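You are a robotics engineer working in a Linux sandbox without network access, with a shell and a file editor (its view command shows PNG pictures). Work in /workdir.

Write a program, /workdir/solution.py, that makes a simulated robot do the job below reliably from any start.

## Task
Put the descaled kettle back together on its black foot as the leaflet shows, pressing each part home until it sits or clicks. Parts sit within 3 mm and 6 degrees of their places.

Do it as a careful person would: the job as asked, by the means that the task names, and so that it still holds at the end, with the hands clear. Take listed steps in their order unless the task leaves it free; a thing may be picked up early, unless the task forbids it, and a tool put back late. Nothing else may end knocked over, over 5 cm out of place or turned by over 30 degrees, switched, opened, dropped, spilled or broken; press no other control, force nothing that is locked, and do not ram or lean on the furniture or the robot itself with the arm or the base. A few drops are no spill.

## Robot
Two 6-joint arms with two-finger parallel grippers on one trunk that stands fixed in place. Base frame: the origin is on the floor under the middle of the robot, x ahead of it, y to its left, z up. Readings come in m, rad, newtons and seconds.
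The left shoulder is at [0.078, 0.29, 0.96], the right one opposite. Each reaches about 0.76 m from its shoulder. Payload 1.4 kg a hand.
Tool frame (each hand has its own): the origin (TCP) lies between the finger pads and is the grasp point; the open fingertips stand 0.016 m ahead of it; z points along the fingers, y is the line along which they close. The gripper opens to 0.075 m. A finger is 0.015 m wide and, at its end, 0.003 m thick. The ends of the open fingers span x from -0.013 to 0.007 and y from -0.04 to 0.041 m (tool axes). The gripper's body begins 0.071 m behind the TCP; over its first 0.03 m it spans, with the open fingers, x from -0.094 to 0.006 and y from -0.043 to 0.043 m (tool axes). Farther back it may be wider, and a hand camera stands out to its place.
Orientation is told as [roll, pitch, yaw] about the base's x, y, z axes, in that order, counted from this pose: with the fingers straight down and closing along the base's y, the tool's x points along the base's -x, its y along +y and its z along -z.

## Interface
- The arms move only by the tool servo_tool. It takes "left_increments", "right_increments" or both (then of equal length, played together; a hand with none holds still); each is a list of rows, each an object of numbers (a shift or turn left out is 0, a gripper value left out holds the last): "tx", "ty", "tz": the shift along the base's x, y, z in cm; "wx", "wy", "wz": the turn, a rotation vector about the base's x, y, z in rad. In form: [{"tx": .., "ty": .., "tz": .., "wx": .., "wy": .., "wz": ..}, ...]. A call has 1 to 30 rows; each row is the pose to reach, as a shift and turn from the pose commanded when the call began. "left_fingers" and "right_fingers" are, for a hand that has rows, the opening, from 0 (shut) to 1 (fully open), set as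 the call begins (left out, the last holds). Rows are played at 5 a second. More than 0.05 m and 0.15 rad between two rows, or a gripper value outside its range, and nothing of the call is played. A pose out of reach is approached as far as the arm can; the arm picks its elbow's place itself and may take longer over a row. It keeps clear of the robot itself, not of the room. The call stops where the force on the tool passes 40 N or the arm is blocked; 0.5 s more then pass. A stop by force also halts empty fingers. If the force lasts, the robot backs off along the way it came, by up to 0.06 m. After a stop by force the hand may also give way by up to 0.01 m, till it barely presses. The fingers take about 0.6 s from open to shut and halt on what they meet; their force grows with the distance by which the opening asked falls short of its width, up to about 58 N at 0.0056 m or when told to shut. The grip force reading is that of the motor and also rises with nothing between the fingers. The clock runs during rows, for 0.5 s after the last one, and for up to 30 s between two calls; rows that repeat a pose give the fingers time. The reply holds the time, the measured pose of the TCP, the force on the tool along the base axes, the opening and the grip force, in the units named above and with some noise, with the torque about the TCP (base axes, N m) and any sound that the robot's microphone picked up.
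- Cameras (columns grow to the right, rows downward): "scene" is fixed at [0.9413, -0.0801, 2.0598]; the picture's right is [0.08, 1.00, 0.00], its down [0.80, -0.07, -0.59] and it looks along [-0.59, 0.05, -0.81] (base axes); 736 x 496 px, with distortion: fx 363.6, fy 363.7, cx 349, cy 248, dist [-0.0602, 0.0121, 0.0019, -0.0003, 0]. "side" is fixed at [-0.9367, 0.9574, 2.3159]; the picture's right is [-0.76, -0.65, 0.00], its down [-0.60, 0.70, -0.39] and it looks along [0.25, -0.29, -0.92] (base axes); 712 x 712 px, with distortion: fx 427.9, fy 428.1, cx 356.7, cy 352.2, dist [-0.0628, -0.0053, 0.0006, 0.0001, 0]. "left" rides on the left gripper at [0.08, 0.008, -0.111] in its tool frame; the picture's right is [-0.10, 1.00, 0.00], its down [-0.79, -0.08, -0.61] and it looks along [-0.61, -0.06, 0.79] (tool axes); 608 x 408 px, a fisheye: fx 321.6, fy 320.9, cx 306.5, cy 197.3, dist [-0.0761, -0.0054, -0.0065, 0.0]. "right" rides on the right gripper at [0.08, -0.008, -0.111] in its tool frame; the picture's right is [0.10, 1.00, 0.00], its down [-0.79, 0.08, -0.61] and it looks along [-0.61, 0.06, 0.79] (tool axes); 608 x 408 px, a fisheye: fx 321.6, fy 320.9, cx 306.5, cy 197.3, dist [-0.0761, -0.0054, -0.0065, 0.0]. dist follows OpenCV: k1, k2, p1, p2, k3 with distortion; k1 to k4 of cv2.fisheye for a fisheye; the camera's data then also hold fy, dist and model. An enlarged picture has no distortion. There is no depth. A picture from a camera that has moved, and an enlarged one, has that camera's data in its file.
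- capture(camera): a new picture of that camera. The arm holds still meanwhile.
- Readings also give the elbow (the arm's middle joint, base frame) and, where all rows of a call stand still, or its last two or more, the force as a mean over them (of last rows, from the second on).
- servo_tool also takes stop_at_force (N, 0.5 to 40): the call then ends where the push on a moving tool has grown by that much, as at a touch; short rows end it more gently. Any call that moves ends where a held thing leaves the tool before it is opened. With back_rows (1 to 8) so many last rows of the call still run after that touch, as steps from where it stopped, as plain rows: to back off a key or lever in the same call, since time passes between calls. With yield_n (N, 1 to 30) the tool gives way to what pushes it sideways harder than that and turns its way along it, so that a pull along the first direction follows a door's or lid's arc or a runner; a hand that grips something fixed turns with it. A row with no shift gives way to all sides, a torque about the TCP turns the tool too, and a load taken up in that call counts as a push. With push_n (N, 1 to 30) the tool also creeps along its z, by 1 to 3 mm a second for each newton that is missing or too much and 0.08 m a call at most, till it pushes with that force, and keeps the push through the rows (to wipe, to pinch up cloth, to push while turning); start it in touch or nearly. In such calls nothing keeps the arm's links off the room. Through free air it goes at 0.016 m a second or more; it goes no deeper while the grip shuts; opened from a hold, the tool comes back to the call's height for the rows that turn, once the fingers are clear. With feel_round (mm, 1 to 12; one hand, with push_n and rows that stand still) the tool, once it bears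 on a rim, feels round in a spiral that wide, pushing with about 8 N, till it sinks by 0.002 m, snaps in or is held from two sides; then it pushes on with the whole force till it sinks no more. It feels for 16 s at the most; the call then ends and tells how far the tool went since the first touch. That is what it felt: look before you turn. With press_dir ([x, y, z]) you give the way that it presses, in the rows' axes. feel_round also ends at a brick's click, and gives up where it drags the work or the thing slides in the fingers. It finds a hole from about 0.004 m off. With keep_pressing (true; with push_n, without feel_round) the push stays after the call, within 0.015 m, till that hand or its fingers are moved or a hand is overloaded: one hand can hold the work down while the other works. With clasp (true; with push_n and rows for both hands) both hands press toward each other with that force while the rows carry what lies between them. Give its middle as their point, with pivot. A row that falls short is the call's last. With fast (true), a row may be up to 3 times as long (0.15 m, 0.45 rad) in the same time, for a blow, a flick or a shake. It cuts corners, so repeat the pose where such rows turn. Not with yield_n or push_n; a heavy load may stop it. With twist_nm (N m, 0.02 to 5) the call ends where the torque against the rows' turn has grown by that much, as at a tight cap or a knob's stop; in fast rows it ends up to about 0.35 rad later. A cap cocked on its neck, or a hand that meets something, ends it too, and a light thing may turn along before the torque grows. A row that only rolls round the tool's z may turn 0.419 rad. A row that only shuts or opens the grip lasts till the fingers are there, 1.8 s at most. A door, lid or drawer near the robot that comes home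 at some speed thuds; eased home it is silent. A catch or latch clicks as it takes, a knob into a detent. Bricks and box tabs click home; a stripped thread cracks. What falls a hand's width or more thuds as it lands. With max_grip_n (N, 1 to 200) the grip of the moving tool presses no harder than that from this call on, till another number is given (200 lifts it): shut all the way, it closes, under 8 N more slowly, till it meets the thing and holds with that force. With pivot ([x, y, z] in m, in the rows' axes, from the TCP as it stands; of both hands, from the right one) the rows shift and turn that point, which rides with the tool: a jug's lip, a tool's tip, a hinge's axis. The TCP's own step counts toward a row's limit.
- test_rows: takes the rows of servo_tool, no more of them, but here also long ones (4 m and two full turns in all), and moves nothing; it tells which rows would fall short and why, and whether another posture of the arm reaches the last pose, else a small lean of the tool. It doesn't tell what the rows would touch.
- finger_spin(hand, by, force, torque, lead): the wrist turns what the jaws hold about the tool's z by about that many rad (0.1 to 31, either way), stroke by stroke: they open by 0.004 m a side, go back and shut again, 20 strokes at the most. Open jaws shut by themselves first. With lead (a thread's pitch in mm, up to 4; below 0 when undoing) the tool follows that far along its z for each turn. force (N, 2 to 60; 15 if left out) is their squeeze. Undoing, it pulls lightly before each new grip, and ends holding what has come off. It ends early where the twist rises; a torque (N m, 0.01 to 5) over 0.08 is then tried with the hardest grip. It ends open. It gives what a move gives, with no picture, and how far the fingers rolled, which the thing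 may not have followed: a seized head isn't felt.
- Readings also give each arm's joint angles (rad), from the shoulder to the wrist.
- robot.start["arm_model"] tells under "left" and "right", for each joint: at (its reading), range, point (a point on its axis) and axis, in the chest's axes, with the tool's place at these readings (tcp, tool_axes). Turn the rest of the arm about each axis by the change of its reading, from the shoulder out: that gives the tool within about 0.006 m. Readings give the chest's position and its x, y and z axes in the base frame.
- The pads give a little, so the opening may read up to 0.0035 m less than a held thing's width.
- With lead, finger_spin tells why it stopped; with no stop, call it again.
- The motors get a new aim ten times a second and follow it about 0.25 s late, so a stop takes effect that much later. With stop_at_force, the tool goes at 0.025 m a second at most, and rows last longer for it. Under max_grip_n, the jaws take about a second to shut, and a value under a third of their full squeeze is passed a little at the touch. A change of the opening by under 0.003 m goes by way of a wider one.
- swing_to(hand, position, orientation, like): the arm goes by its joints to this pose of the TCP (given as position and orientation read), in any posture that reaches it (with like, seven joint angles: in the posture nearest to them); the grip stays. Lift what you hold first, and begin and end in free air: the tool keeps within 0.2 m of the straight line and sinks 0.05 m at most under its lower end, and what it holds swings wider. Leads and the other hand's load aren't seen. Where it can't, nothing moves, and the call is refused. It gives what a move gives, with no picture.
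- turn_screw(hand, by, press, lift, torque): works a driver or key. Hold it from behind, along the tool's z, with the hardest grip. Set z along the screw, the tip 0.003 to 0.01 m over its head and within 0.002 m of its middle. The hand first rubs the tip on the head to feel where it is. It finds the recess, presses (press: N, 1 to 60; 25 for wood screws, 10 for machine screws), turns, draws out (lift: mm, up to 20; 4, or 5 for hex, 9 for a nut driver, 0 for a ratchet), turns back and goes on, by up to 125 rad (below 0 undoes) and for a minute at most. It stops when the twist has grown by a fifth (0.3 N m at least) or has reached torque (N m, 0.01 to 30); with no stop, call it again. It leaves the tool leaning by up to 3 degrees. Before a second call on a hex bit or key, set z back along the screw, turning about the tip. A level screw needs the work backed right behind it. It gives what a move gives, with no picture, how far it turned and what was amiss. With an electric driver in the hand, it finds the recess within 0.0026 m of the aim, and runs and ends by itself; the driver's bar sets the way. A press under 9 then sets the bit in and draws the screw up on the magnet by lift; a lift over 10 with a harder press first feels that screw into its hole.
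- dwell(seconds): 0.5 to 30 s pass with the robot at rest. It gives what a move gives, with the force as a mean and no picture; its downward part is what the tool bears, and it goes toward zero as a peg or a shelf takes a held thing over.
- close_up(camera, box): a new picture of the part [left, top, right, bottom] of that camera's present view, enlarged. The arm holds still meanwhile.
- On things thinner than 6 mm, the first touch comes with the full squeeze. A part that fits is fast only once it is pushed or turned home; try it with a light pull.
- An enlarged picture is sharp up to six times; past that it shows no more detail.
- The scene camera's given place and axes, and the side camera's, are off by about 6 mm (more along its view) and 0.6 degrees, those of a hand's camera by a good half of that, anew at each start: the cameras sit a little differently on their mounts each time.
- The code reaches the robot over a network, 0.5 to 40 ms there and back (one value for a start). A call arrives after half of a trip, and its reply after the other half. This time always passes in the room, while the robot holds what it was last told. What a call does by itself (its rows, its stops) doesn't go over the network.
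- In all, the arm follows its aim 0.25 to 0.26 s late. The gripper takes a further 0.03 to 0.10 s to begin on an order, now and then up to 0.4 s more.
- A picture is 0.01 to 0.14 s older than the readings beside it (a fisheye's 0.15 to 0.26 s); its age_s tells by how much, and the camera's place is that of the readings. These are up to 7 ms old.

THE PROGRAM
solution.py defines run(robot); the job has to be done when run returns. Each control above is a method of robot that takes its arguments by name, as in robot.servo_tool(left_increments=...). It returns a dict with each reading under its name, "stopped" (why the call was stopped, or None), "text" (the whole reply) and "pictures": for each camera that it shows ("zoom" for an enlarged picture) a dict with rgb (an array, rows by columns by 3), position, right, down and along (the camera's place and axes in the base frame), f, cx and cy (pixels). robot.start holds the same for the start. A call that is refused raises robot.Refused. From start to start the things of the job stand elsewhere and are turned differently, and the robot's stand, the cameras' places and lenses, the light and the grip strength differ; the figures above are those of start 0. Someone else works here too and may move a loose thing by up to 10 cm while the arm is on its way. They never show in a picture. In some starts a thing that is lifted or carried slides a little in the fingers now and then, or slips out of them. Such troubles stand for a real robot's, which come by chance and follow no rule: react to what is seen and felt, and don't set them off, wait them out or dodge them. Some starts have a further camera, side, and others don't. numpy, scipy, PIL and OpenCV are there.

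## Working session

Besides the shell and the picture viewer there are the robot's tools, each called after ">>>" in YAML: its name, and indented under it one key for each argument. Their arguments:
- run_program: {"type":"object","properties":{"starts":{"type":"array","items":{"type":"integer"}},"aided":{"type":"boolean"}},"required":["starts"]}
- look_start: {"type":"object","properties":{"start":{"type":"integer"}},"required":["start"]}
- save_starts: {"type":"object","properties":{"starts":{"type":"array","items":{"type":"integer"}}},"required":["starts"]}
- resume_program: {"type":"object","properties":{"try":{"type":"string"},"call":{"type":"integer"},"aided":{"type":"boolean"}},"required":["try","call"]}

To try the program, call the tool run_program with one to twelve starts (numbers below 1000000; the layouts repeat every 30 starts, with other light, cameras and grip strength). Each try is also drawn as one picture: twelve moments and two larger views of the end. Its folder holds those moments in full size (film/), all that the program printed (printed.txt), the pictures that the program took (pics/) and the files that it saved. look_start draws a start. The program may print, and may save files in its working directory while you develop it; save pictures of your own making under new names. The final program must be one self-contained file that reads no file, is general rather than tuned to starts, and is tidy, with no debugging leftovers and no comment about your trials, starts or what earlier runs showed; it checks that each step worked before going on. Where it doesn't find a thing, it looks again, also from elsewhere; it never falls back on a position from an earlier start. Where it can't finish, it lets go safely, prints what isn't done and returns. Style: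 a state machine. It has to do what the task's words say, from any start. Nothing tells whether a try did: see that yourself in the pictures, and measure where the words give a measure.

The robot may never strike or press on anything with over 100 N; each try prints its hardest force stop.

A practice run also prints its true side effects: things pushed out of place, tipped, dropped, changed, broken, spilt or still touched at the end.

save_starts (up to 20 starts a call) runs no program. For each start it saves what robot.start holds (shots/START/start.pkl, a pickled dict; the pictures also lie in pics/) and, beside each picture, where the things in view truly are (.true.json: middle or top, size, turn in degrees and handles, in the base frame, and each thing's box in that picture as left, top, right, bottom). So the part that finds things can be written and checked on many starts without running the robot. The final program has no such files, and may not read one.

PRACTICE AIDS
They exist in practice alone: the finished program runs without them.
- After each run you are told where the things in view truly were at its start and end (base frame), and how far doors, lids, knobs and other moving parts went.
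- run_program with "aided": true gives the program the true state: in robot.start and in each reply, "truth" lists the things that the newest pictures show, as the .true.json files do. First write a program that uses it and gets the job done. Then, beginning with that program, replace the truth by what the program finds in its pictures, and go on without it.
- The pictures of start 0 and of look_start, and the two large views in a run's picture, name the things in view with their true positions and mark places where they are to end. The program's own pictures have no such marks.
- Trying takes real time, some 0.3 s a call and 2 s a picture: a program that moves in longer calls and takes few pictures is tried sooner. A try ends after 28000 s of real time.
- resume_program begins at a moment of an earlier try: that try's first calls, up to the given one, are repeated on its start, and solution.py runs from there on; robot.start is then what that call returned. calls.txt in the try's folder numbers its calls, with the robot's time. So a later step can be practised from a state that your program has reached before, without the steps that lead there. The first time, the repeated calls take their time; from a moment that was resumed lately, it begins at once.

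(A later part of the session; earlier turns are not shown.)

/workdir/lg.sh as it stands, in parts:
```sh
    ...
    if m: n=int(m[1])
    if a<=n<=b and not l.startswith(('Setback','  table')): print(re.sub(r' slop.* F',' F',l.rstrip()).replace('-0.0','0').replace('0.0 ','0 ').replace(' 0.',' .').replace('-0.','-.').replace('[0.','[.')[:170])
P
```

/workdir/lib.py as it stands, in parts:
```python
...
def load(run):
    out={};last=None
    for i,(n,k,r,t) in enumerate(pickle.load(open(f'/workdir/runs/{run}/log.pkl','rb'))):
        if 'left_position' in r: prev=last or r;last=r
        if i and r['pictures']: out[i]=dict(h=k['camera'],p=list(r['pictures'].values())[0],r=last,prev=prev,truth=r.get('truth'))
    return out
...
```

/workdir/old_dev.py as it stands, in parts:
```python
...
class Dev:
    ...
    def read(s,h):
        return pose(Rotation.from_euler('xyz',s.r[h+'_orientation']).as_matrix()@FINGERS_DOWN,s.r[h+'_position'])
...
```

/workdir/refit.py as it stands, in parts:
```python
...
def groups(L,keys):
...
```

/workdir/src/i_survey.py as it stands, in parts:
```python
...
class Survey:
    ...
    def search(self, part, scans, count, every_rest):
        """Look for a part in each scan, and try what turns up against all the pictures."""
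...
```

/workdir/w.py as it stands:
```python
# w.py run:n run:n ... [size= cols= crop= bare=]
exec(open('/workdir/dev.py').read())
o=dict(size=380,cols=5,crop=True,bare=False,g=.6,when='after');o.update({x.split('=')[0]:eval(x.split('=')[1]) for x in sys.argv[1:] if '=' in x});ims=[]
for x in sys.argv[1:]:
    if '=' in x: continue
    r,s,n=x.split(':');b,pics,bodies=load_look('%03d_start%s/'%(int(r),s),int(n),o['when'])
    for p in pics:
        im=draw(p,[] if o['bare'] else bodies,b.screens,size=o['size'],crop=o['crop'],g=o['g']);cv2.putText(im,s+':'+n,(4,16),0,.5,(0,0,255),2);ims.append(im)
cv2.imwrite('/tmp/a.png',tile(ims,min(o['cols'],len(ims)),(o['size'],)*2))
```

```bash
cd /workdir && for s in 2 6; do echo start $s; grep "^X\|heard" runs/024_start$s/log.txt | tail -n +3 | sed 's/| [a-z]* [0-9]*\/.*//' | cut -c1-170 | head -34; done
```

```text
start 2
X 346 f0.0 up0.0 yaw0 F[2.3 -1.8 2.5] tool[-0.9 -0.5 1.7] -0.2| swi z1.7[-1.1 0.2 0.1] han z-0.9[0.1 -0.1 1.1] jug z1.1[-0.3 -1.0 0.3] foot z0.2[0.5 1.0 -1.5] 
X 349 f0.7 up0.0 yaw0 F[-4.3 1.8 0.9] tool[-0.3 -0.5 2.0] -0.1| swi z2.8[-1.0 0.6 0.1] han z-1.9[0.1 -0.5 1.4] jug z1.2[-0.1 -1.1 0.4] foot z0.3[0.4 1.1 -1.9] 
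X 352 f1.4 up0.0 yaw0 F[2.9 0.3 2.1] tool[-0.1 -0.5 2.1] -0.0| swi z3.0[-1.0 0.6 0.3] han z-2.2[0.1 -0.7 1.5] jug z1.2[-0.1 -1.2 0.4] foot z0.4[0.4 1.1 -2.0] 
   [353] heard: snap, pop
X 355 f2.0 up0.0 yaw0 F[2.9 -0.3 6.3] tool[-0.0 -0.1 1.4] -0.0| swi z2.2[-0.8 0.9 0.1] han z-2.2[0.1 -0.9 1.6] jug z1.2[-0.2 -1.2 0.4] foot z0.6[0.5 1.2 -2.0] 
X 358 f3.0 up0.0 yaw0 F[4.8 0.0 5.4] tool[-0.5 0.1 1.7] 0.4| swi z2.3[-0.7 1.1 0.3] han z-2.2[-0.1 -1.1 1.9] jug z1.2[-0.1 -1.2 0.3] foot z0.8[0.4 1.1 -2.0] 
X 361 f5.0 up0.0 yaw0 F[-3.6 2.7 4.6] tool[-0.2 -0.0 1.7] 0.0| swi z2.1[-0.8 1.4 0.2] han z-2.1[-0.1 -1.2 1.7] jug z1.2[-0.1 -1.2 0.4] foot z0.8[0.5 1.2 -2.1] 
X 364 f7.0 up0.0 yaw0 F[2.9 0.7 12.6] tool[-0.1 -0.1 1.8] -0.1| swi z2.4[-0.8 1.6 0.2] han z-2.3[-0.1 -1.4 1.7] jug z1.2[-0.2 -1.2 0.4] foot z0.9[0.6 1.2 -2.0] 
X 367 f9.0 up0.0 yaw0 F[-0.8 3.6 12.9] tool[0.1 -0.1 1.9] 0.1| swi z2.3[-0.7 1.7 0.3] han z-2.3[-0.1 -1.4 1.8] jug z1.2[-0.2 -1.2 0.4] foot z1.0[0.6 1.2 -2.2] 
X 370 f12.0 up0.0 yaw0 F[1.1 2.8 15.1] tool[0.0 0.1 2.0] 0.0| swi z2.4[-0.8 1.7 0.3] han z-2.4[-0.1 -1.6 1.8] jug z1.2[-0.1 -1.2 0.4] foot z1.2[0.5 1.2 -2.1] 
   [371] heard: pop
X 373 f16.0 up0.0 yaw0 F[-1.2 5.1 19.7] tool[0.4 -0.0 1.8] -0.1| swi z1.3[-0.9 2.1 0.6] han z-1.3[-0.1 -1.8 1.6] jug z1.2[-0.0 -1.2 0.3] foot z1.1[0.5 1.1 -2.2] 
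   [374] heard: snap
X 376 f1.0 up0.0 yaw0 F[4.1 0.3 6.8] tool[0.2 0.0 2.2] -0.1| swi z1.7[-1.0 2.4 0.7] han z-1.6[-0.0 -2.2 1.6] jug z1.3[0.0 -1.2 0.3] foot z1.3[0.5 1.1 -2.3] 
X 379 f0.0 up0.0 yaw0 F[-0.3 2.2 3.3] tool[0.3 -0.0 2.4] 0.1| swi z1.2[-1.0 2.5 0.9] han z-1.1[-0.1 -2.2 1.5] jug z1.3[0.0 -1.2 0.3] foot z1.4[0.5 1.1 -2.3] 
X 382 f3.0 up0.0 yaw0 F[-0.3 2.0 5.2] tool[0.3 -0.1 2.6] 0.1| swi z1.2[-0.9 2.6 0.9] han z-1.0[0.0 -2.2 1.3] jug z1.2[-0.0 -1.2 0.4] foot z1.6[0.6 1.1 -2.2] 
X 385 f6.0 up0.0 yaw0 F[-1.0 2.2 8.6] tool[0.4 -0.0 2.6] 0.0| swi z1.1[-0.9 2.7 0.9] han z-0.9[-0.0 -2.2 1.2] jug z1.2[-0.1 -1.2 0.4] foot z1.6[0.6 1.2 -2.1] 
X 388 f0.0 up1.0 yaw0 F[1.3 0.5 3.5] tool[0.2 -0.0 2.9] 0.0| swi z1.2[-0.9 2.8 1.0] han z-1.0[0.0 -2.3 1.1] jug z1.2[-0.1 -1.2 0.4] foot z1.7[0.6 1.1 -2.1] 
X 391 f3.0 up0.0 yaw0 F[-0.3 1.4 5.8] tool[0.4 -0.0 2.9] -0.0| swi z1.1[-0.8 2.8 0.9] han z-0.9[-0.1 -2.2 1.1] jug z1.2[-0.2 -1.2 0.4] foot z1.8[0.7 1.1 -2.1] 
X 394 f6.0 up0.0 yaw0 F[3.7 0.8 12.2] tool[0.5 0.1 2.8] 0.0| swi z1.0[-0.8 2.8 1.0] han z-0.9[-0.1 -2.2 1.1] jug z1.2[-0.1 -1.2 0.4] foot z1.8[0.6 1.2 -2.1] 
X 397 f0.0 up2.0 yaw0 F[0.8 2.1 2.5] tool[0.4 -0.0 3.1] 0.1| swi z1.2[-0.7 2.9 1.0] han z-1.0[-0.1 -2.2 1.2] jug z1.2[-0.1 -1.2 0.4] foot z1.9[0.7 1.1 -2.2] 
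X 400 f3.0 up0.0 yaw0 F[0.8 0.5 6.3] tool[0.3 0.1 3.0] 0.0| swi z1.1[-0.7 2.8 0.9] han z-0.9[-0.1 -2.3 1.1] jug z1.2[-0.1 -1.2 0.3] foot z2.0[0.7 1.1 -2.1] 
X 403 f6.0 up0.0 yaw0 F[1.7 1.8 11.1] tool[0.4 0.1 3.0] 0.1| swi z1.0[-0.8 2.8 0.9] han z-0.9[-0.1 -2.3 1.1] jug z1.2[-0.1 -1.2 0.4] foot z2.0[0.7 1.1 -2.1] 
X 406 f0.0 up4.0 yaw0 F[-4.2 2.6 -1.5] tool[0.4 0.0 3.4] 0.0| swi z1.2[-0.7 3.0 1.0] han z-0.8[-0.1 -2.2 1.1] jug z1.1[-0.1 -1.2 0.4] foot z2.2[0.7 1.1 -2.2] 
X 409 f3.0 up0.0 yaw0 F[3.0 0.9 8.4] tool[0.5 0.1 3.2] 0.1| swi z0.9[-0.8 2.9 1.0] han z-0.8[-0.1 -2.2 1.0] jug z1.2[-0.1 -1.2 0.4] foot z2.2[0.7 1.1 -2.1] 
X 412 f6.0 up0.0 yaw0 F[4.3 1.8 12.5] tool[0.5 -0.0 3.3] 0.0| swi z1.2[-0.8 2.9 1.0] han z-0.9[-0.1 -2.3 1.1] jug z1.2[-0.1 -1.2 0.4] foot z2.2[0.7 1.1 -2.2] 
X 415 f0.0 up7.0 yaw0 F[-1.8 1.8 -0.6] tool[0.7 -0.1 4.6] 0.1| swi z2.2[-0.9 3.1 1.0] han z-0.8[-0.0 -2.4 1.4] jug z1.3[-0.1 -1.1 0.2] foot z2.1[0.7 1.0 -2.2] 
X 418 f3.0 up0.0 yaw0 F[1.2 0.5 6.7] tool[0.7 -0.1 3.3] -0.0| swi z1.3[-0.8 3.1 0.9] han z-1.1[-0.1 -2.5 1.3] jug z1.2[-0.1 -1.1 0.2] foot z2.2[0.7 1.0 -2.1] 
X 421 f6.0 up0.0 yaw0 F[-0.3 1.4 9.5] tool[0.8 -0.1 3.4] 0.0| swi z1.4[-0.7 3.2 0.8] han z-1.2[-0.1 -2.5 1.3] jug z1.2[-0.2 -1.2 0.3] foot z2.2[0.8 1.1 -2.1] 
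X 424 f0.0 up0.0 yaw0 F[3.3 -0.4 5.0] tool[0.7 -0.1 3.4] -0.0| swi z1.6[-0.8 3.3 0.8] han z-1.5[-0.2 -2.7 1.5] jug z1.3[-0.0 -1.1 0.3] foot z2.3[0.6 1.0 -2.2] 
X 427 f0.0 up1.0 yaw0 F[-1.2 2.2 2.6] tool[0.8 -0.2 3.5] -0.0| swi z2.2[-0.8 3.6 0.7] han z-2.0[-0.2 -2.9 1.6] jug z1.3[-0.0 -1.1 0.3] foot z2.3[0.7 1.0 -2.3] 
X 430 f0.0 up2.0 yaw0 F[2.2 0.3 4.1] tool[0.9 -0.2 3.5] -0.0| swi z2.4[-0.7 3.7 0.7] han z-2.1[-0.2 -3.1 1.6] jug z1.3[-0.0 -1.1 0.2] foot z2.3[0.7 1.0 -2.3] 
X 433 f0.0 up4.0 yaw0 F[-2.4 1.3 -0.8] tool[0.9 -0.1 5.4] 0.2| swi z2.4[-0.8 3.7 0.9] han z-0.4[-0.1 -3.0 1.7] jug z1.4[-0.0 -1.1 0.3] foot z2.4[0.6 1.0 -2.3] 
X 436 f0.0 up6.0 yaw0 F[-2.5 2.6 -0.3] tool[0.6 -0.4 5.5] 0.1| swi z2.1[-0.5 3.7 0.7] han z-0.1[0.1 -3.1 1.5] jug z1.3[-0.1 -1.1 0.3] foot z2.4[0.8 1.0 -2.1] 
start 6
   [208] heard: snap
```

```bash
cd /workdir && sed -n '/PUT_IN jug/,/CHOOSE steam/p' runs/023_start9/log.txt | sed 's/ slop.* F/ F/' | cut -c1-140 | tail -22; echo; sed -n '/PUT_IN jug/,$p' runs/023_start1/log.txt | sed 's/ slop.* F/ F/' | cut -c1-140 | head -24
```

```text
== PUT_IN jug  call 326  t 618 cpu 76
  look 332 g0/3 0.79 0.42 held d [0.2 0.2 0.0] [-0.1 0.1 0.0] MISS [-0.1 3.1 35.2] [-0.2 -0.8 -0.5] F -1.3
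  look 332 g0/11 0.79 0.42 held d [0.2 0.2 0.0] [-0.1 0.1 0.0] MISS [-0.1 3.1 35.2] [-0.2 -0.8 -0.5] F -1.3
  look 342 g0/3 0.81 0.43 held d [-0.2 -0.1 0.1] [0.1 -0.1 -0.0] MISS [1.3 -0.2 16.1] [-0.0 0.0 0.2] F -1.2
  look 350 g0/3 0.81 0.43 held d [-0.0 0.0 -0.0] [0.0 -0.0 0.0] MISS [0.0 0.2 15.3] [0.1 0.2 -0.0] F -3.1
  bear 0: Fz -0.1 short [-0.3 0.2 2.3]
  look 353 g0/3 0.79 0.37 held d [-0.0 -0.1 -0.0] [0.1 -0.0 0.0] MISS [-0.3 0.1 6.1] [-0.0 0.4 0.3] F -0.1
   [354] heard: snap
  bear 3: Fz 7.3 short [-0.5 0.2 1.4]
  bear 0: Fz 1.6 short [-0.4 0.2 2.6]
== PRESS jug  call 357  t 674 cpu 81
  look 359 g0/4 0.80 0.39 free d [-0.6 1.3 0.2] [-0.1 -0.2 -0.2] MISS [-1.4 -0.1 2.7] [0.1 -0.2 -0.2] F -2.2
  look 362 g1/4 0.79 0.26 free d [1.5 -1.2 -0.6] [0.1 0.2 0.5] MISS [0.3 0.8 2.1] [-0.0 -0.1 0.4] F -3.0
  look 362 g1/5 0.79 0.26 free d [1.5 -1.2 -0.6] [0.1 0.2 0.5] MISS [0.3 0.8 2.1] [-0.0 -0.1 0.4] F -3.0
  bear 8: Fz 11.9 short [-1.9 0.2 0.3]
   [365] heard: pop
  look 369 g1/4 0.84 0.35 free d [-1.3 0.3 -1.9] [0.1 -0.3 -0.5] MISS [-0.4 -0.2 0.2] [0.3 -0.1 -0.1] F -1.5
  look 369 g1/5 0.84 0.35 free d [-1.3 0.3 -1.9] [0.1 -0.3 -0.5] MISS [-0.4 -0.2 0.2] [0.3 -0.1 -0.1] F -1.5
   [371] heard: snap
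  bear 8: Fz 14.3 short [-1.6 -1.5 -0.8]
  look 373 g0/4 0.84 0.33 free d [0.1 -0.1 -0.5] [-0.1 0.0 -0.0] MISS [-0.3 -0.2 -0.3] [0.3 -0.2 -0.2] F -3.0
== CHOOSE steam pipe  call 373  t 709 cpu 85

== PUT_IN jug  call 345  t 667 cpu 81
  look 351 g0/3 0.79 0.46 held d [-0.0 0.2 0.3] [1.0 -0.3 1.4] MISS [0.7 0.6 33.9] [1.2 -0.6 -2.3] F -1.0
  look 351 g0/11 0.79 0.46 held d [-0.0 0.2 0.3] [1.0 -0.3 1.4] MISS [0.7 0.6 33.9] [1.2 -0.6 -2.3] F -1.0
  look 361 g0/3 0.79 0.46 held d [-0.0 0.0 -0.0] [0.3 0.0 0.3] MISS [-0.4 0.7 14.4] [0.1 0.3 -0.5] F -2.4
  look 370 g0/3 0.79 0.48 held d [-0.0 0.0 -0.1] [0.1 0.0 0.0] MISS [0.2 0.4 15.3] [-0.2 -0.0 0.4] F -3.6
  bear 0: Fz -0.3 short [-0.3 -0.4 0.9]
  look 373 g0/3 0.78 0.39 held d [0.0 0.1 0.0] [0.1 -0.0 0.2] MISS [-0.0 -0.6 4.8] [0.0 0.0 0.3] F -0.3
  look 373 g0/11 0.78 0.39 held d [0.0 0.1 0.0] [0.1 -0.0 0.2] MISS [-0.0 -0.6 4.8] [0.0 0.0 0.3] F -0.3
  bear 3: Fz 2.4 short [-0.9 -0.0 0.3]
  bear 6: Fz 5.0 short [-1.0 -0.5 -1.6]
  bear 0: Fz -2.3 short [0.3 0.1 0.3]
== PRESS jug  call 378  t 729 cpu 86
  look 380 g0/4 0.77 0.35 free d [-0.3 -0.1 -1.2] [-0.2 0.5 0.7] MISS [-0.0 -0.3 -0.8] [-0.6 -0.0 0.7] F -0.9
  look 383 g0/4 0.78 0.30 free d [0.1 -0.4 0.0] [-0.1 -0.4 0.3] MISS [0.4 -0.4 -0.7] [-0.2 -0.3 1.0] F -0.5
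  look 383 g0/5 0.78 0.30 free d [0.1 -0.4 0.0] [-0.1 -0.4 0.3] MISS [0.4 -0.4 -0.7] [-0.2 -0.3 1.0] F -0.5
  bear 8: Fz 12.3 short [-1.8 -0.5 -1.3]
  look 389 g0/4 0.78 0.31 free d [0.0 -0.2 0.0] [0.2 -0.1 -0.1] MISS [0.5 -0.4 -0.7] [-0.1 -0.2 0.9] F -1.9
  look 389 g0/5 0.78 0.31 free d [0.0 -0.2 0.0] [0.2 -0.1 -0.1] MISS [0.5 -0.4 -0.7] [-0.1 -0.2 0.9] F -1.9
  bear 8: Fz 10.7 short [-1.2 0.1 -1.2]
  look 393 g0/4 0.81 0.05 free d [0.1 0.5 -0.1] [0.3 -0.1 0.1] MISS [0.1 -0.2 -0.8] [0.2 0.1 0.9] F -1.8
  look 393 g0/5 0.81 0.05 free d [0.1 0.5 -0.1] [0.3 -0.1 0.1] MISS [0.1 -0.2 -0.8] [0.2 0.1 0.9] F -1.8
!! 393 the foot is not where it was thought to be < press run _see see
Setback: the foot is not where it was thought to be.
== RECOVER jug  call 393  t 762 cpu 91
```

```bash
cd /workdir && sed -n '/RECOVER jug/,$p' runs/023_start1/log.txt | grep -v "^  look" | sed 's/ slop.* F/ F/' | cut -c1-140 | head -50; cat tr.py; python3 tr.py 23:1 jug,seal,plate,foot 370 400 | tail -8; grep -n heard runs/023_start1/log.txt
```

```text
== RECOVER jug  call 393  t 762 cpu 91
== CHOOSE jug  call 398  t 781 cpu 92
== PRESS jug  call 398  t 781 cpu 92
  bear 8: Fz 8.7 short [-0.8 0.4 -0.3]
!! 406 the foot is not where it was thought to be < press run _press _see see
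Setback: the foot is not where it was thought to be.
== RECOVER jug  call 406  t 798 cpu 94
== CHOOSE jug  call 411  t 814 cpu 96
== PRESS jug  call 411  t 814 cpu 96
!! 413 the foot is not where it was thought to be < press run _press _see see
Setback: the foot is not where it was thought to be.
== RECOVER jug  call 413  t 819 cpu 97
== CHOOSE jug  call 418  t 835 cpu 99
== PRESS jug  call 418  t 835 cpu 99
  bear 8: Fz 9.0 short [-3.0 1.4 -0.3]
!! 426 the foot is not where it was thought to be < press run _press _see see
Setback: the foot is not where it was thought to be.
== RECOVER jug  call 426  t 851 cpu 100
== CHOOSE jug  call 431  t 868 cpu 102
== PRESS jug  call 431  t 868 cpu 102
!! 433 the foot is not where it was thought to be < press run _press _see see
Setback: the foot is not where it was thought to be.
== RECOVER jug  call 433  t 873 cpu 103
== CHOOSE jug  call 438  t 889 cpu 105
== PRESS jug  call 438  t 889 cpu 105
  bear 8: Fz 8.9 short [-1.3 0.6 -0.1]
!! 445 the foot is not where it was thought to be < press run _press _see see
Setback: the foot is not where it was thought to be.
== RECOVER jug  call 445  t 903 cpu 106
== CHOOSE jug  call 450  t 921 cpu 108
== PRESS jug  call 450  t 921 cpu 108
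!! 452 the foot is not where it was thought to be < press run _press _see see
Setback: the foot is not where it was thought to be.
== RECOVER jug  call 452  t 926 cpu 109
== CHOOSE jug  call 457  t 942 cpu 110
== PRESS jug  call 457  t 942 cpu 110
  bear 8: Fz 8.9 short [-2.7 0.3 0.3]
!! 465 the foot is not where it was thought to be < press run _press _see see
Setback: the foot is not where it was thought to be.
== RECOVER jug  call 465  t 958 cpu 112
== CHOOSE jug  call 470  t 975 cpu 114
== PRESS jug  call 470  t 975 cpu 114
!! 472 the foot is not where it was thought to be < press run _press _see see
Setback: the foot is not where it was thought to be.
== RECOVER jug  call 472  t 979 cpu 115
== CHOOSE jug  call 477  t 996 cpu 116
== PRESS jug  call 477  t 996 cpu 116
  bear 8: Fz 10.5 short [-1.5 0.4 0.0]
!! 485 the foot is not where it was thought to be < press run _press _see see
Setback: the foot is not where it was thought to be.
# tr.py run:start name from to : truth over looks
import sys,glob,pickle
r,s=sys.argv[1].split(':');last=None
for f in sorted(glob.glob('/workdir/runs/%03d_start%s/look_*.pkl'%(int(r),s))):
    n=int(f[-8:-4])
    if int(sys.argv[3])<=n<=int(sys.argv[4]):
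        T=pickle.load(open(f,'rb'))['truth'];x=[(t['centre'],t['yaw'],t['tilt']) for k,t in T.items() if any(w in k for w in sys.argv[2].split(','))]
        if x!=last: print(n,x)
        last=x
370 [([0.385, 0.002, 0.765], 112.0, 0), ([0.394, -0.019, 0.79], 165.0, 0), ([0.393, -0.018, 0.789], 101.0, 0), ([0.413, 0.0, 0.855], 67.0, 0)]
373 [([0.385, 0.002, 0.765], 112.0, 0), ([0.394, -0.019, 0.79], 165.0, 0), ([0.393, -0.018, 0.789], 101.0, 0), ([0.413, -0.002, 0.845], 67.0, 0)]
380 [([0.385, 0.002, 0.765], 112.0, 0), ([0.394, -0.019, 0.79], 165.0, 0), ([0.393, -0.018, 0.789], 101.0, 0), ([0.413, -0.001, 0.839], 67.0, 0)]
73:   [199] heard: snap
91:   [233] heard: snap
```

```bash
cd /workdir && cat > snaps.py <<'E'
# snaps.py runs : pushes (asked/measured) per clicking part; S/P marks sounds
import sys,re,glob,collections
D=collections.defaultdict(list)
for r in sys.argv[1:]:
  for f in sorted(glob.glob('/workdir/runs/%03d_start*/log.txt'%int(r))):
    cur=None;h='';state='';row=None
    for l in open(f):
        m=re.match(r'== (\w+) (.*?)  call',l)
        if m:
            state=m[1]
            if m[2]!=cur: cur=m[2]; row=[r+':'+f.split('start')[1].split('/')[0]]; D[(cur.split() or ['x'])[0 if 'switch' in cur else -1]].append(row)
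            if state in('PRESS','MEND'): row.append('|' if state=='PRESS' else 'M')
        if 'heard' in l: h+=''.join(w[0].upper() for w in re.findall('snap|pop',l))
        m=re.match(r'  bear (\d+): Fz (\S+)',l)
        if m and (m[1]!='0' or h): row.append('%s/%.0f%s'%(m[1],float(m[2]),h)); h=''
for k in 'thermostat jug handle switch cap lens lid knob'.split():
    print(k, '; '.join(' '.join(x[:14]) for x in D[k] if len(x)>2))
E
python3 snaps.py 21 22 23 24
```

```text
thermostat 23:0 3/4S |; 23:0 3/5S |; 23:1 3/5S |; 23:1 3/6S |; 23:2 3/3S |; 23:2 3/5S |; 23:3 3/6S |; 23:3 3/0S |; 23:4 3/4S |; 23:4 3/7S |; 23:5 3/4S |; 23:5 3/8 6/11 | 8/12S; 23:6 3/6S |; 23:6 1/4 1/5 3/7 6/6 | 8/13S; 23:7 3/7 6/11 | 8/12S; 23:7 3/6S |; 23:8 3/2 6/9 | 8/11S; 23:8 3/9 6/11 | 8/10S; 23:9 3/3S |; 23:9 3/6S |
jug 23:0 3/4S |; 23:1 3/2 6/5 | 8/12 8/11 | 8/9 | | 8/9 | | 8/9; 23:2 3/5S |; 23:3 3/2 6/8S |; 23:4 3/1S |; 23:5 3/4S |; 23:6 3/4S |; 23:7 3/3 6/4S |; 23:8 3/7S |; 23:9 3/7S | 8/12 8/14PS; 24:0 3/3S |; 24:1 3/2S |; 24:2 3/2S |; 24:3 3/0S |; 24:4 3/2S |; 24:5 3/3S |; 24:6 3/1S | 8/12PS 8/13; 24:7 1/3 3/5S |; 24:9 3/3S |
handle 23:0 3/5S |; 23:2 1/3 3/5S |; 23:3 3/4S 0/-4P |; 23:4 1/6 3/3S |; 23:5 1/3 3/4S |; 23:6 3/4S |; 23:7 1/3 1/1 3/4S |; 23:8 1/2 1/4; 23:9 3/5S |; 24:2 1/4 1/2 3/5 6/3S | 7/12 8/11
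switch 23:4 3/6SP 6/9 | 7/14 8/12 12/13 17/21; 23:7 3/6SP 6/6 | 7/9 8/11 12/16 17/22
cap 23:4 3/2 6/8 |; 23:7 3/3 6/6 | 7/10 8/11S 12/15PS 17/24P
lens 23:7 0/1SS 3/2 6/8 | 7/8 8/8SP 12/13P 17/20
lid 23:7 3/4 6/7 | 8/10S 12/10 17/21; 24:5 3/4 6/7 | 8/8S; 24:7 3/6 6/6 | 8/8
knob 23:7 3/4SP 6/6 | 8/13 12/20
```

```bash
cd /workdir && python3 - <<'E'
import glob,pickle,re
for s in range(10):
    L=open('runs/023_start%d/log.txt'%s).read(); m=re.search(r'PRESS jug  call (\d+)',L); n=int(m[1])
    f=[f for f in sorted(glob.glob('runs/023_start%d/look_*.pkl'%s)) if int(f[-8:-4])>n][0]
    T=pickle.load(open(f,'rb'))['truth']
    print(s,[(k[-10:],[round(x*1000) for x in t['centre']],t['yaw'],t['tilt']) for k,t in sorted(T.items()) if any(w in k for w in ('jug','seal','plate','foot','thermo'))])
print(T[[k for k in T if 'jug' in k][0]])
E
sed -n '/PUT_IN seal/,/CHOOSE jug/p' runs/023_start1/log.txt | sed 's/ slop.* F/ F/' | cut -c1-140 | tail -9
```

```text
0 [('ting plate', [393, -16, 790], -96.0, 0), ('ettle foot', [400, 4, 765], 68.0, 0), ('seal ring', [392, -15, 789], -154.0, 0), ('steel jug', [411, 2, 840], 68.0, 0), ('thermostat', [405, -20, 767], -178.0, 0)]
1 [('ting plate', [394, -19, 790], 165.0, 0), ('ettle foot', [385, 2, 765], 112.0, 0), ('seal ring', [393, -18, 789], 101.0, 0), ('steel jug', [413, -1, 839], 67.0, 0), ('thermostat', [407, -25, 767], -26.0, 0)]
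2 [('ting plate', [399, -6, 790], 133.0, 0), ('ettle foot', [406, 14, 765], 68.0, 0), ('seal ring', [399, -6, 789], -3.0, 0), ('steel jug', [418, 12, 840], 68.0, 0), ('thermostat', [385, -1, 767], 106.0, 0)]
3 [('ting plate', [405, -23, 790], 120.0, 0), ('ettle foot', [413, -3, 765], 68.0, 0), ('seal ring', [405, -22, 789], 32.0, 0), ('steel jug', [424, -5, 840], 67.0, 0), ('thermostat', [393, -17, 767], -3.0, 0)]
4 [('ting plate', [370, -20, 790], -72.0, 0), ('ettle foot', [378, 0, 765], 68.0, 0), ('seal ring', [370, -19, 789], -33.0, 0), ('steel jug', [389, -2, 840], 68.0, 0), ('thermostat', [383, -25, 767], 138.0, 0)]
5 [('ting plate', [392, -46, 790], 85.0, 0), ('ettle foot', [402, -28, 765], 62.0, 0), ('seal ring', [392, -47, 789], 145.0, 0), ('steel jug', [412, -31, 840], 62.0, 0), ('thermostat', [404, -53, 767], -139.0, 0)]
6 [('ting plate', [387, -25, 790], -17.0, 0), ('ettle foot', [395, -6, 765], 67.0, 0), ('seal ring', [386, -26, 789], -3.0, 0), ('steel jug', [406, -8, 840], 66.0, 0), ('thermostat', [400, -31, 767], 140.0, 0)]
7 [('ting plate', [389, -20, 790], -45.0, 0), ('ettle foot', [397, -1, 765], 67.0, 0), ('seal ring', [389, -20, 789], 121.0, 0), ('steel jug', [408, -3, 840], 66.0, 0), ('thermostat', [401, -26, 767], 123.0, 0)]
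8 [('ting plate', [384, -68, 790], 127.0, 0), ('ettle foot', [394, -49, 765], 60.0, 0), ('seal ring', [383, -67, 789], 29.0, 0), ('steel jug', [405, -53, 840], 60.0, 0), ('thermostat', [396, -74, 767], 85.0, 0)]
9 [('ting plate', [382, -13, 790], -45.0, 0), ('ettle foot', [390, 6, 765], 68.0, 0), ('seal ring', [382, -14, 789], 75.0, 0), ('steel jug', [401, 4, 840], 68.0, 0), ('thermostat', [396, -19, 767], -157.0, 0)]
{'name': 'steel jug', 'centre': [0.401, 0.004, 0.84], 'size': [0.163, 0.138, 0.125], 'yaw': 68.0, 'tilt': 0, 'foot_top_z': [0.777, 0.902]}
  look 318 g0/3 0.83 0.43 held d [0.0 -0.0 -0.1] [-0.0 0.0 -0.7] MISS [0.3 0.0 9.6] [0.1 0.0 0.0] F -0.4
  bear 0: Fz 1.4 short [-0.5 0.5 0.2]
  look 321 g0/3 0.84 0.45 held d [-0.0 0.0 0.0] [-0.1 -0.0 0.0] MISS [-0.4 0.1 0.5] [-0.4 -0.1 -0.0] F 1.4
  bear 3: Fz 3.6 short [-1.3 0.2 -1.2]
  bear 6: Fz 6.9 short [-1.3 0.6 -1.8]
  bear 0: Fz -2.3 short [-0.4 0.2 1.3]
== PRESS seal ring  call 326  t 635 cpu 78
  look 328 g0/4 0.87 0.40 free d [0.3 0.6 -1.5] [0.1 0.1 0.1] MISS [-0.5 0.5 -0.3] [-0.1 0.1 -0.0] F -2.2
== CHOOSE jug  call 328  t 635 cpu 79
```

```bash
cd /workdir && python3 w.py 23:1:380 23:1:383 23:1:389 size=480 cols=4 bare=1
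```

```text
(no output)
```

```bash
cd /workdir && cat bias.py; python3 bias.py 24 handle,switch | cut -c1-420;  python3 bias.py 23 handle,gauge,pipe,cap | cut -c1-420
```

```text
# bias.py runs kinds: estimated miss (host frame) at the first look with a held part entered, and the count of landings before
exec(open('/workdir/dev.py').read())
import re
runs=sys.argv[1].split(',');kinds=sys.argv[2].split(',');R={}
for r in runs:
  for d in sorted(glob.glob('/workdir/runs/%03d_start*'%int(r))):
    L=open(d+'/log.txt').read().split('\n');cur=None;tries=0;b=None
    for i,l in enumerate(L):
        m=re.match('== (\w+) (.*?)  call',l)
        if m:
            if m[2]!=cur: tries=0
            cur=m[2];st=m[1]
        if l.startswith('  bear 0') and st=='PUT_IN':
            nx=[x for x in L[i+1:i+3] if 'MISS' in x and 'held' in x]
            if not nx: continue
            n=int(re.search('look (\d+)',nx[0])[1]);tries+=1
            D=pickle.load(open(d+'/look_%04d.pkl'%n,'rb'))
            if b is None: b=bench_at(d.split('/')[-1],st=D['after'])
            else: restore(b,D['after'])
            p=b.P[cur]
            if p.kind.name in kinds and p.entered:
                Rh=b.foot.T[:3,:3];s,t=p.miss();a=b.holder(p)
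                R.setdefault(cur,[]).append('%s:%s:%d %s n%d v%d %s %s host %s %s lean %.0f'%(r,d.split('start')[1],n,a.name[0],tries,len(D['pics']),f1(s@Rh/MM),f1(t@Rh/DEG),*((f1(p.host.miss()[0]@Rh/MM),f1(p.host.miss()[1]@Rh/DEG)) if p.host.host else ('','')),math.acos(-a.tool.T[2,2])/DEG))
for k,v in R.items(): print(k);print('\n'.join('  '+x for x in v))
handle
  24:0:314 r n6 v2 [-1.3 0.1 6.8] [-0.1 -0.3 0.4] host [1.0 -0.1 -0.2] [-0.0 -0.1 0.3] lean 58
  24:2:295 l n2 v2 [-1.0 -0.4 4.1] [-0.1 0.0 -0.0] host [-0.2 -0.2 -1.0] [0.2 -0.1 -0.3] lean 70
  24:3:350 r n10 v2 [-1.7 0.1 4.6] [0.0 0.0 -0.3] host [0.9 -0.3 -0.3] [0.0 -0.1 -0.1] lean 53
  24:9:256 r n3 v2 [-0.3 0.1 5.9] [0.1 -0.3 -0.1] host [-0.1 -0.3 -1.2] [-0.1 -0.3 1.0] lean 57
switch block
  24:2:343 l n1 v2 [-0.1 0.1 2.1] [-0.0 -0.0 -0.3] host [-0.1 0.1 -0.4] [-0.1 -0.1 0.9] lean 4
steam pipe
  23:0:437 r n2 v2 [-0.2 -0.3 19.8] [-0.2 0.1 -0.0] host [-0.8 -0.0 -2.4] [0.2 -0.2 -0.7] lean 39
  23:2:436 r n2 v2 [-0.6 0.1 20.0] [-0.1 -0.0 -0.0] host [0.8 0.4 0.1] [-0.2 -0.1 -0.7] lean 38
  23:3:516 r n6 v2 [-0.9 -0.3 21.3] [-0.2 -0.1 -0.0] host [0.8 0.7 0.1] [0.2 -0.4 -1.2] lean 37
  23:4:425 r n1 v2 [0.2 -0.0 19.4] [0.0 0.0 0.0] host [1.2 0.7 0.5] [0.1 -0.1 -0.2] lean 38
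  23:5:391 r n1 v2 [1.0 -0.7 20.5] [-0.2 -0.3 -0.0] host [-0.1 0.3 -1.0] [0.1 0.0 -1.1] lean 37
  23:6:640 r n3 v2 [-0.2 0.2 20.8] [0.3 -0.1 0.0] host [0.5 0.6 -0.3] [-0.0 -0.2 -1.4] lean 36
  23:7:495 r n2 v2 [-0.3 -0.6 19.6] [0.0 0.0 0.0] host [-0.2 0.3 -1.3] [0.1 -0.1 -1.6] lean 38
  23:8:440 r n3 v2 [-0.5 2.9 17.5] [2.5 0.3 0.0] host [1.1 0.4 -0.4] [-0.0 -0.7 0.1] lean 38
  23:9:401 r n1 v2 [-0.6 -0.0 19.8] [0.4 0.2 0.0] host [0.9 0.5 -0.2] [0.1 -0.3 -0.2] lean 37
water gauge
  23:0:564 r n1 v2 [-0.4 0.2 17.8] [0.0 0.2 0.0] host [-0.0 0.1 -1.4] [0.2 -0.3 0.4] lean 10
  23:2:612 r n5 v2 [-1.1 0.0 18.7] [-0.3 0.1 -0.0] host [0.9 -0.0 -0.7] [0.0 -0.4 -0.0] lean 20
  23:3:647 r n1 v2 [-0.4 -0.4 18.2] [0.0 0.3 0.0] host [0.3 0.2 -1.1] [0.2 -0.4 -0.4] lean 10
  23:4:548 r n1 v2 [0.2 -0.2 20.2] [-0.1 -0.1 -0.0] host [0.5 0.0 -0.8] [0.1 -0.1 0.3] lean 10
  23:5:503 r n1 v2 [-0.5 -0.0 20.4] [0.0 0.1 0.0] host [0.3 0.2 -0.9] [-0.0 -0.3 0.1] lean 10
  23:6:869 r n1 v2 [-1.4 -0.2 13.7] [0.1 0.1 0.0] host [1.4 -0.0 -0.3] [-0.1 -0.4 -0.4] lean 10
  23:7:655 r n2 v2 [-0.2 0.5 20.4] [-0.2 0.1 -0.0] host [1.4 0.0 -0.4] [0.0 -0.3 -0.4] lean 9
  23:8:563 r n1 v2 [-0.4 -0.5 21.4] [-0.2 0.2 -0.0] host [0.8 0.2 -1.1] [0.1 -0.9 0.0] lean 10
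  23:9:493 r n1 v2 [-0.9 -0.2 17.0] [0.1 0.2 0.0] host [0.6 -0.0 -0.5] [0.0 -0.3 0.5] lean 10
handle
  23:0:667 r n6 v2 [-1.1 0.5 4.6] [-0.1 0.0 0.5] host [0.3 -0.3 -0.9] [-0.0 -0.2 0.3] lean 54
  23:2:747 r n6 v2 [-1.5 -0.3 4.7] [-0.0 -0.0 -0.0] host [0.3 -0.3 -1.1] [-0.0 -0.5 -0.0] lean 53
  23:3:748 r n3 v2 [-0.1 0.3 5.1] [-0.2 0.0 0.3] host [-0.3 -0.0 -1.7] [0.5 -0.3 -0.6] lean 63
  23:4:783 r n7 v2 [0.5 0.8 6.9] [0.1 -0.4 0.3] host [0.1 -0.1 -1.3] [0.2 -0.4 0.2] lean 57
  23:5:790 r n16 v2 [-1.0 0.7 7.3] [-0.0 -0.3 0.2] host [0.4 0.0 -1.0] [0.2 -0.3 -0.0] lean 53
  23:6:941 r n2 v2 [-0.6 0.1 7.0] [-0.2 -0.5 -0.3] host [0.3 -0.2 -0.9] [0.0 -0.2 -0.5] lean 56
  23:7:874 r n6 v2 [-2.7 0.4 1.9] [-0.4 0.4 -0.1] host [-0.1 0.2 -1.2] [0.4 -0.2 -2.1] lean 50
  23:9:632 r n8 v2 [-1.8 0.8 6.0] [0.1 0.1 0.1] host [0.3 -0.2 -1.0] [0.1 -0.3 0.4] lean 52
rocker cap
  23:4:1048 r n16 v1 [0.5 -0.2 4.7] [-0.3 0.3 -0.3] host [1.9 0.1 1.1] [0.7 0.1 -1.0] lean 57
  23:7:977 r n1 v2 [-0.4 -0.1 3.0] [-0.1 0.3 1.2] host [1.0 0.2 0.3] [0.2 0.5 -0.4] lean 26/workdir/bias.py:9: SyntaxWarning: invalid escape sequence '\w'
  m=re.match('== (\w+) (.*?)  call',l)
/workdir/bias.py:16: SyntaxWarning: invalid escape sequence '\d'
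  n=int(re.search('look (\d+)',nx[0])[1]);tries+=1
/workdir/bias.py:9: SyntaxWarning: invalid escape sequence '\w'
  m=re.match('== (\w+) (.*?)  call',l)
/workdir/bias.py:16: SyntaxWarning: invalid escape sequence '\d'
  n=int(re.search('look (\d+)',nx[0])[1]);tries+=1
```

```bash
cd /workdir && cat > land.py <<'E'
# land.py runs part : MISS before and after each descent (world frame)
import sys,re,glob
for r in sys.argv[1].split(','):
  for f in sorted(glob.glob('/workdir/runs/%03d_start*/log.txt'%int(r))):
    cur='';o=[];last=None;pend=0
    for l in open(f):
        m=re.match(r'== (\w+) (.*?)  call',l)
        if m: st,cur=m[1],m[2]; pend=0; o+=['||']*(st=='PUT_IN' and sys.argv[2] in cur)
        if sys.argv[2] not in cur or st!='PUT_IN': continue
        m=re.search(r'MISS \[(\S+) (\S+) (\S+)\]',l)
        if m:
            x=[float(v) for v in m.groups()]
            if pend==1: o.append('%.1f,%.1f>%.1f,%.1f,%.0f'%(*last[:2],*x))
            if pend==2: o[-1]+='~%.1f,%.1f,%.0f'%tuple(x)
            last=x;pend=0
        if l.startswith('  bear 0'): pend=1
        if l.startswith('  rub'): pend=2
    if o: print(r+':'+f.split('start')[1].split('/')[0],re.sub(r'\b0\.','.',' '.join(o)))
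E
python3 land.py 23,24 handle | cut -c1-330; python3 land.py 23 pipe | cut -c1-200;  python3 land.py 23 cap | cut -c1-400
```

```text
23:0 || .2,-.5>-.1,.0,10 -.1,-.5>.0,-.1,10 .1,.2>.3,.4,10 1.1,-.2>2.9,2.2,11 -1.6,-.5>-.5,-.4,10 -.6,-.8>-.9,-.8,5
23:2 || .2,-.3>.8,.3,10 -.3,.3>1.1,1.8,11 -.7,-.7>.3,.1,10 -.4,-.9>.5,.2,10 -1.7,-.4>-.7,.5,10 -.7,-2.0>-.3,-1.4,5
23:3 || .1,.4>.7,1.1,10 -.6,-.4>.8,1.1,10 -1.1,-1.2>-.3,.0,5
23:4 || || || .2,.1>.7,.7,10 -.7,-.2>1.1,1.9,11 -1.0,-1.4>1.1,2.9,11 -.4,-1.2>-.1,-.6,10 -1.1,-.2>.6,3.6,11 -.7,-1.8>.4,.2,10 -.9,-.5>-.6,.8,7
23:5 || .3,-.4>-.6,-1.4,9 .3,.4>.1,-1.0,10 .2,.9>.6,-.2,10 1.1,1.4>2.1,3.1,11 -1.2,-.1>-.7,-.9,10 -.1,-.4>-.7,-1.1,9 -.2,.8>.9,.3,10 -1.3,.2>-.6,-.5,10 || .0,-.2>2.5,2.4,11 -1.0,-.7>-.8,-.9,9 -.4,-.3>1.1,2.4,11 -.2,-.7>-.3,-.7,10 -1.2,-.3>-.4,.1,10 .1,-1.1>.3,-.1,10 -.4,.1>1.6,1.9,11 -1.5,-1.4>-1.1,-.5,7
23:6 || -.0,.1>.5,.6,10 -.5,-.3>-.3,-.5,7
23:7 || || -.3,-.4>.5,-.4,11 -.4,.0>-1.4,-.3,11 .4,.0>.6,-.6,11 1.2,.6>1.7,1.3,11 -.9,1.1>.5,-.5,11 -.3,-.3>-1.3,-2.3,2
23:8 ||
23:9 || -.4,-.2>-.0,-.3,10 -.3,-.2>.2,-.1,10 .1,.7>1.4,3.3,11 -.0,-.7>.4,-.3,10 -1.5,-.3>.9,.6,11 -.7,-1.4>-.2,-.9,9 -.3,-.3>.5,1.6,11 -1.3,-1.9>-1.4,-1.4,6
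24:0 || -.1,-.1>1.2,1.0,11 -.6,-.4>1.3,1.0,11 -1.5,-1.1>-.3,-.3,10 .0,-.7>.6,-.0,10 -1.5,-.0>-.3,.6,10 -1.1,-1.9>-.5,-1.1,7
24:2 || || -.2,.3>.8,-.5,11 -.3,.4>-.0,-1.1,4
24:3 || .0,.2>.5,-.1,10 .2,.1>1.0,.0,10 -.8,.3>-.0,2.3,11 .3,-1.2>.6,-.3,10 -1.8,-.5>-.3,.7,10 -1.0,-1.3>.2,-1.0,10 -.5,-.2>.4,.2,10 -1.4,-.8>-.1,-.0,10 || .0,-.2>.1,-.5,9 .3,.3>-.8,-1.5,5
24:6 || .4,.0>.1,-.6,11 -.3,.4>-.1,-.2,10 -.1,.8>1.3,-1.4,10 .7,.9>2.0,-.6,11 -2.0,1.6>-.1,-.1,11 -1.1,.0>-.2,-.5,11 -.8,1.7>1.5,-1.7,10 -1.7,-.0>-.5,-.7,11
24:9 || .0,-.1>.7,-.5,10 -.8,.0>-.3,1.4,10 -.5,-.6>-.2,-.2,6
23:0 || -.1,-.0>.6,-.4,24 -.3,.4>.1,-.3,20
23:2 || -.3,.4>1.3,.8,25 -.7,-.5>-.4,-.5,20
23:3 || .1,-.2>1.9,.7,26 -.9,.1>1.1,1.3,25 -1.0,-1.0>.4,.1,24 -.4,-.9>.6,-.3,24 -1.3,.2>.9,.8,25 -1.0,-2.0>-.2,-.9,21
23:4 || .4,.2>-.0,.2,19
23:5 || .5,.1>.9,.6,20
23:6 || -.1,.5>.4,-.1,24 -.5,-.2>.5,.3,24 -.4,.0>-.2,-.0,21
23:7 || .1,.5>.6,.6,24 -.2,-.8>.4,-.4,20
23:8 || .3,.3>.9,.8,24 || .2,.5>.9,-.2,23 -.2,.0>.1,-.0,19
23:9 || -.5,.2>-.2,-.5,20
23:4 || .1,-.4>.0,.5,6 -.5,-.6>.9,-.3,6 -.6,.2>.8,.5,6 -.0,.1>1.0,-.2,6 || -.1,.2>1.6,1.4,6 -.9,-.7>.4,.7,6 -1.0,-1.3>.5,-.3,6 -.2,-.8>2.3,.1,6 -1.8,-.7>-.9,.6,6 -.6,-2.1>.4,-.6,6 -.8,-.3>1.4,.8,6 -1.8,-1.2>-.4,-.1,6 || .1,-.3>1.6,2.1,6 -.8,-1.1>.9,-.6,6 -1.3,-.6>8.3,-3.3,5 || .4,-.3>.4,.4,4
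23:7 || -.6,.1>-.0,-.4,2
```

```bash
cd /workdir && for d in runs/023_start* runs/024_start*; do echo -n "${d#runs/0} "; grep -h "^handle \|^!!.*handle\|^!!.*held thing\|== PUT_IN handle" $d/log.txt | sed 's/^handle //; s/ from.*//; s/ <.*//; s/== PUT_IN.*/IN/; s/!! [0-9]* the //; s/ pinch//; s/ pad//; s/\. / /g; s/  */ /g; s/\[ /[/g; s/handle has slid in the fingers/SLID/; s/.*left the tool.*/OUT/' | tr '\n' ';' | cut -c1-520; echo; done | grep -v " $"
```

```text
23_start0 r2.2[43/7 52/4] [0 0 35.] [-0 0 11.];IN;

23_start1 OUT;

23_start2 l0.9[6/7 2/7] [-10 0 110.] [0 0 11.];r2.3[36/7 52/4] [0 0 35.] [-0 0 11.];IN;

23_start3 r0.5[2/7 2/7] [-10 0 110.] [-1 0 7.];r2.6[26/7 63/4] [0 0 35.] [0 0 11.];IN;

23_start4 r4.9[9/7 80/4] [0 0 35.] [2.5 0 12 ];IN;SLID;handle is not where it was thought to be;r5.4[9/7 80/4] [0 0 35.] [2.5 0 12 ];IN;SLID;r0.3[None 11/7] [0.06 8.15 41.94] [0 0 0.];SLID;r0.1[None 9/7] [0.05 12.53 44.99] [0 0 0.];SLID;r0.1[None 4/7] [0.11 10.03 40.35] [0 0 0.];r2.7[33/7 57/4] [0 0 35.] [0 0 11.];IN;

23_start5 l2.0[34/7 40/7] [0 0 35.] [0 0 11.];r2.9[37/7 52/4] [0 0 35.] [-0 0 11.];IN;handle does not go in;r0.9[None 53/4] [1.55 5.28 42.49] [0 0 0.];IN;

23_start6 r2.1[36/7 52/4] [0 0 35.] [-0 0 11.];IN;

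23_start7 OUT;r1.1[11/7 12/7] [0 0 35.] [0 0 11.];r5.0[9/7 80/4] [0 0 35.] [2.5 0 12 ];SLID;r1.0[None 5/7] [-0.12 16.85 41.74] [0 0 0.];r2.9[45/7 45/4] [0 0 35.] [2.5 0 12 ];IN;OUT;r5.8[36/7 52/4] [0 0 75.] [4.2 0 13.7];IN;

23_start8 r1.4[21/7 22/7] [0 0 35.] [0 0 11.];l4.5[19/7 69/4] [0 0 35.] [-3.5 0 12 ];IN;SLID;l0.2[None 19/7] [-0.74 9.05 38.14] [0 0 0.];r2.2[36/7 52/4] [0 0 35.] [-0 0 11.];r2.2[36/7 52/4] [0 0 35.] [-0 0 11.];r2.2[36/7 52/4] [0 0 35.] [-0 0 11.];r2.2[36/7 52/4] [0 0 35.] [-0 0 11.];r2.2[36/7 52/4] [0 0 35.] [-0 0 11.];r2.2[36/7 52/4] [0 0 35.] [-0 0 11.];r2.2[36/7 52/4] [0 0 35.] [-0 0 11.];r2.2[36/7 52/4] [0 0 35.] [-0 0 11.];r2.2[36/7 52/4] [0 0 35.] [-0 0 11.];r2.2[36/7 52/4] [0 0 35.] [-0 0 11.];r2.2[36/7 52/4] [0 0 35

23_start9 r0.7[9/7 8/7] [-10 0 110.] [-1 0 7.];r2.1[37/7 52/4] [0 0 35.] [-0 0 11.];IN;

24_start0 OUT;r2.2[43/7 52/4] [0 0 35.] [-0 0 11.];IN;

24_start2 l1.4[11/7 8/7] [-10 0 110.] [0 0 11.];l4.5[19/7 70/4] [0 0 35.] [-3.5 0 12 ];IN;SLID;l0.2[None 15/7] [0.39 8.95 42.44] [0 0 -0.];SLID;l0.1[None 11/7] [1.73 18.74 37.88] [0 -0 0.];l4.1[20/7 70/4] [0 0 35.] [-3.5 0 12 ];IN;

24_start3 r0.5[1/7 2/7] [-10 0 110.] [-1 0 7.];r2.5[38/7 52/4] [0 0 35.] [-0 0 11.];SLID;r0.9[None 54/4] [-0 4.87 43.14] [0 0 0.];IN;handle does not go in;r0.9[None 54/4] [1.18 4.76 43.28] [0 0 0.];IN;

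24_start6 r3.8[20/7 18/7] [0 0 35.] [4.2 0 13.7];l3.2[52/7 38/7] [0 0 35.] [2.5 0 12 ];handle is not where it was thought to be;l2.9[51/7 38/7] [0 0 35.] [2.5 0 12 ];SLID;handle is not where it was thought to be;l4.5[19/7 70/4] [0 0 35.] [-3.5 0 12 ];IN;handle does not go in;l0.2[None 19/7] [0.03 11.42 36.25] [0 0 0.];SLID;l0.1[None 6/7] [0.04 19.64 32.12] [0 -0 -0.];

24_start7 OUT;

24_start9 r0.7[3/7 2/7] [-10 0 110.] [-1 0 7.];r2.1[31/7 57/4] [0 0 35.] [0 0 11.];IN;
```

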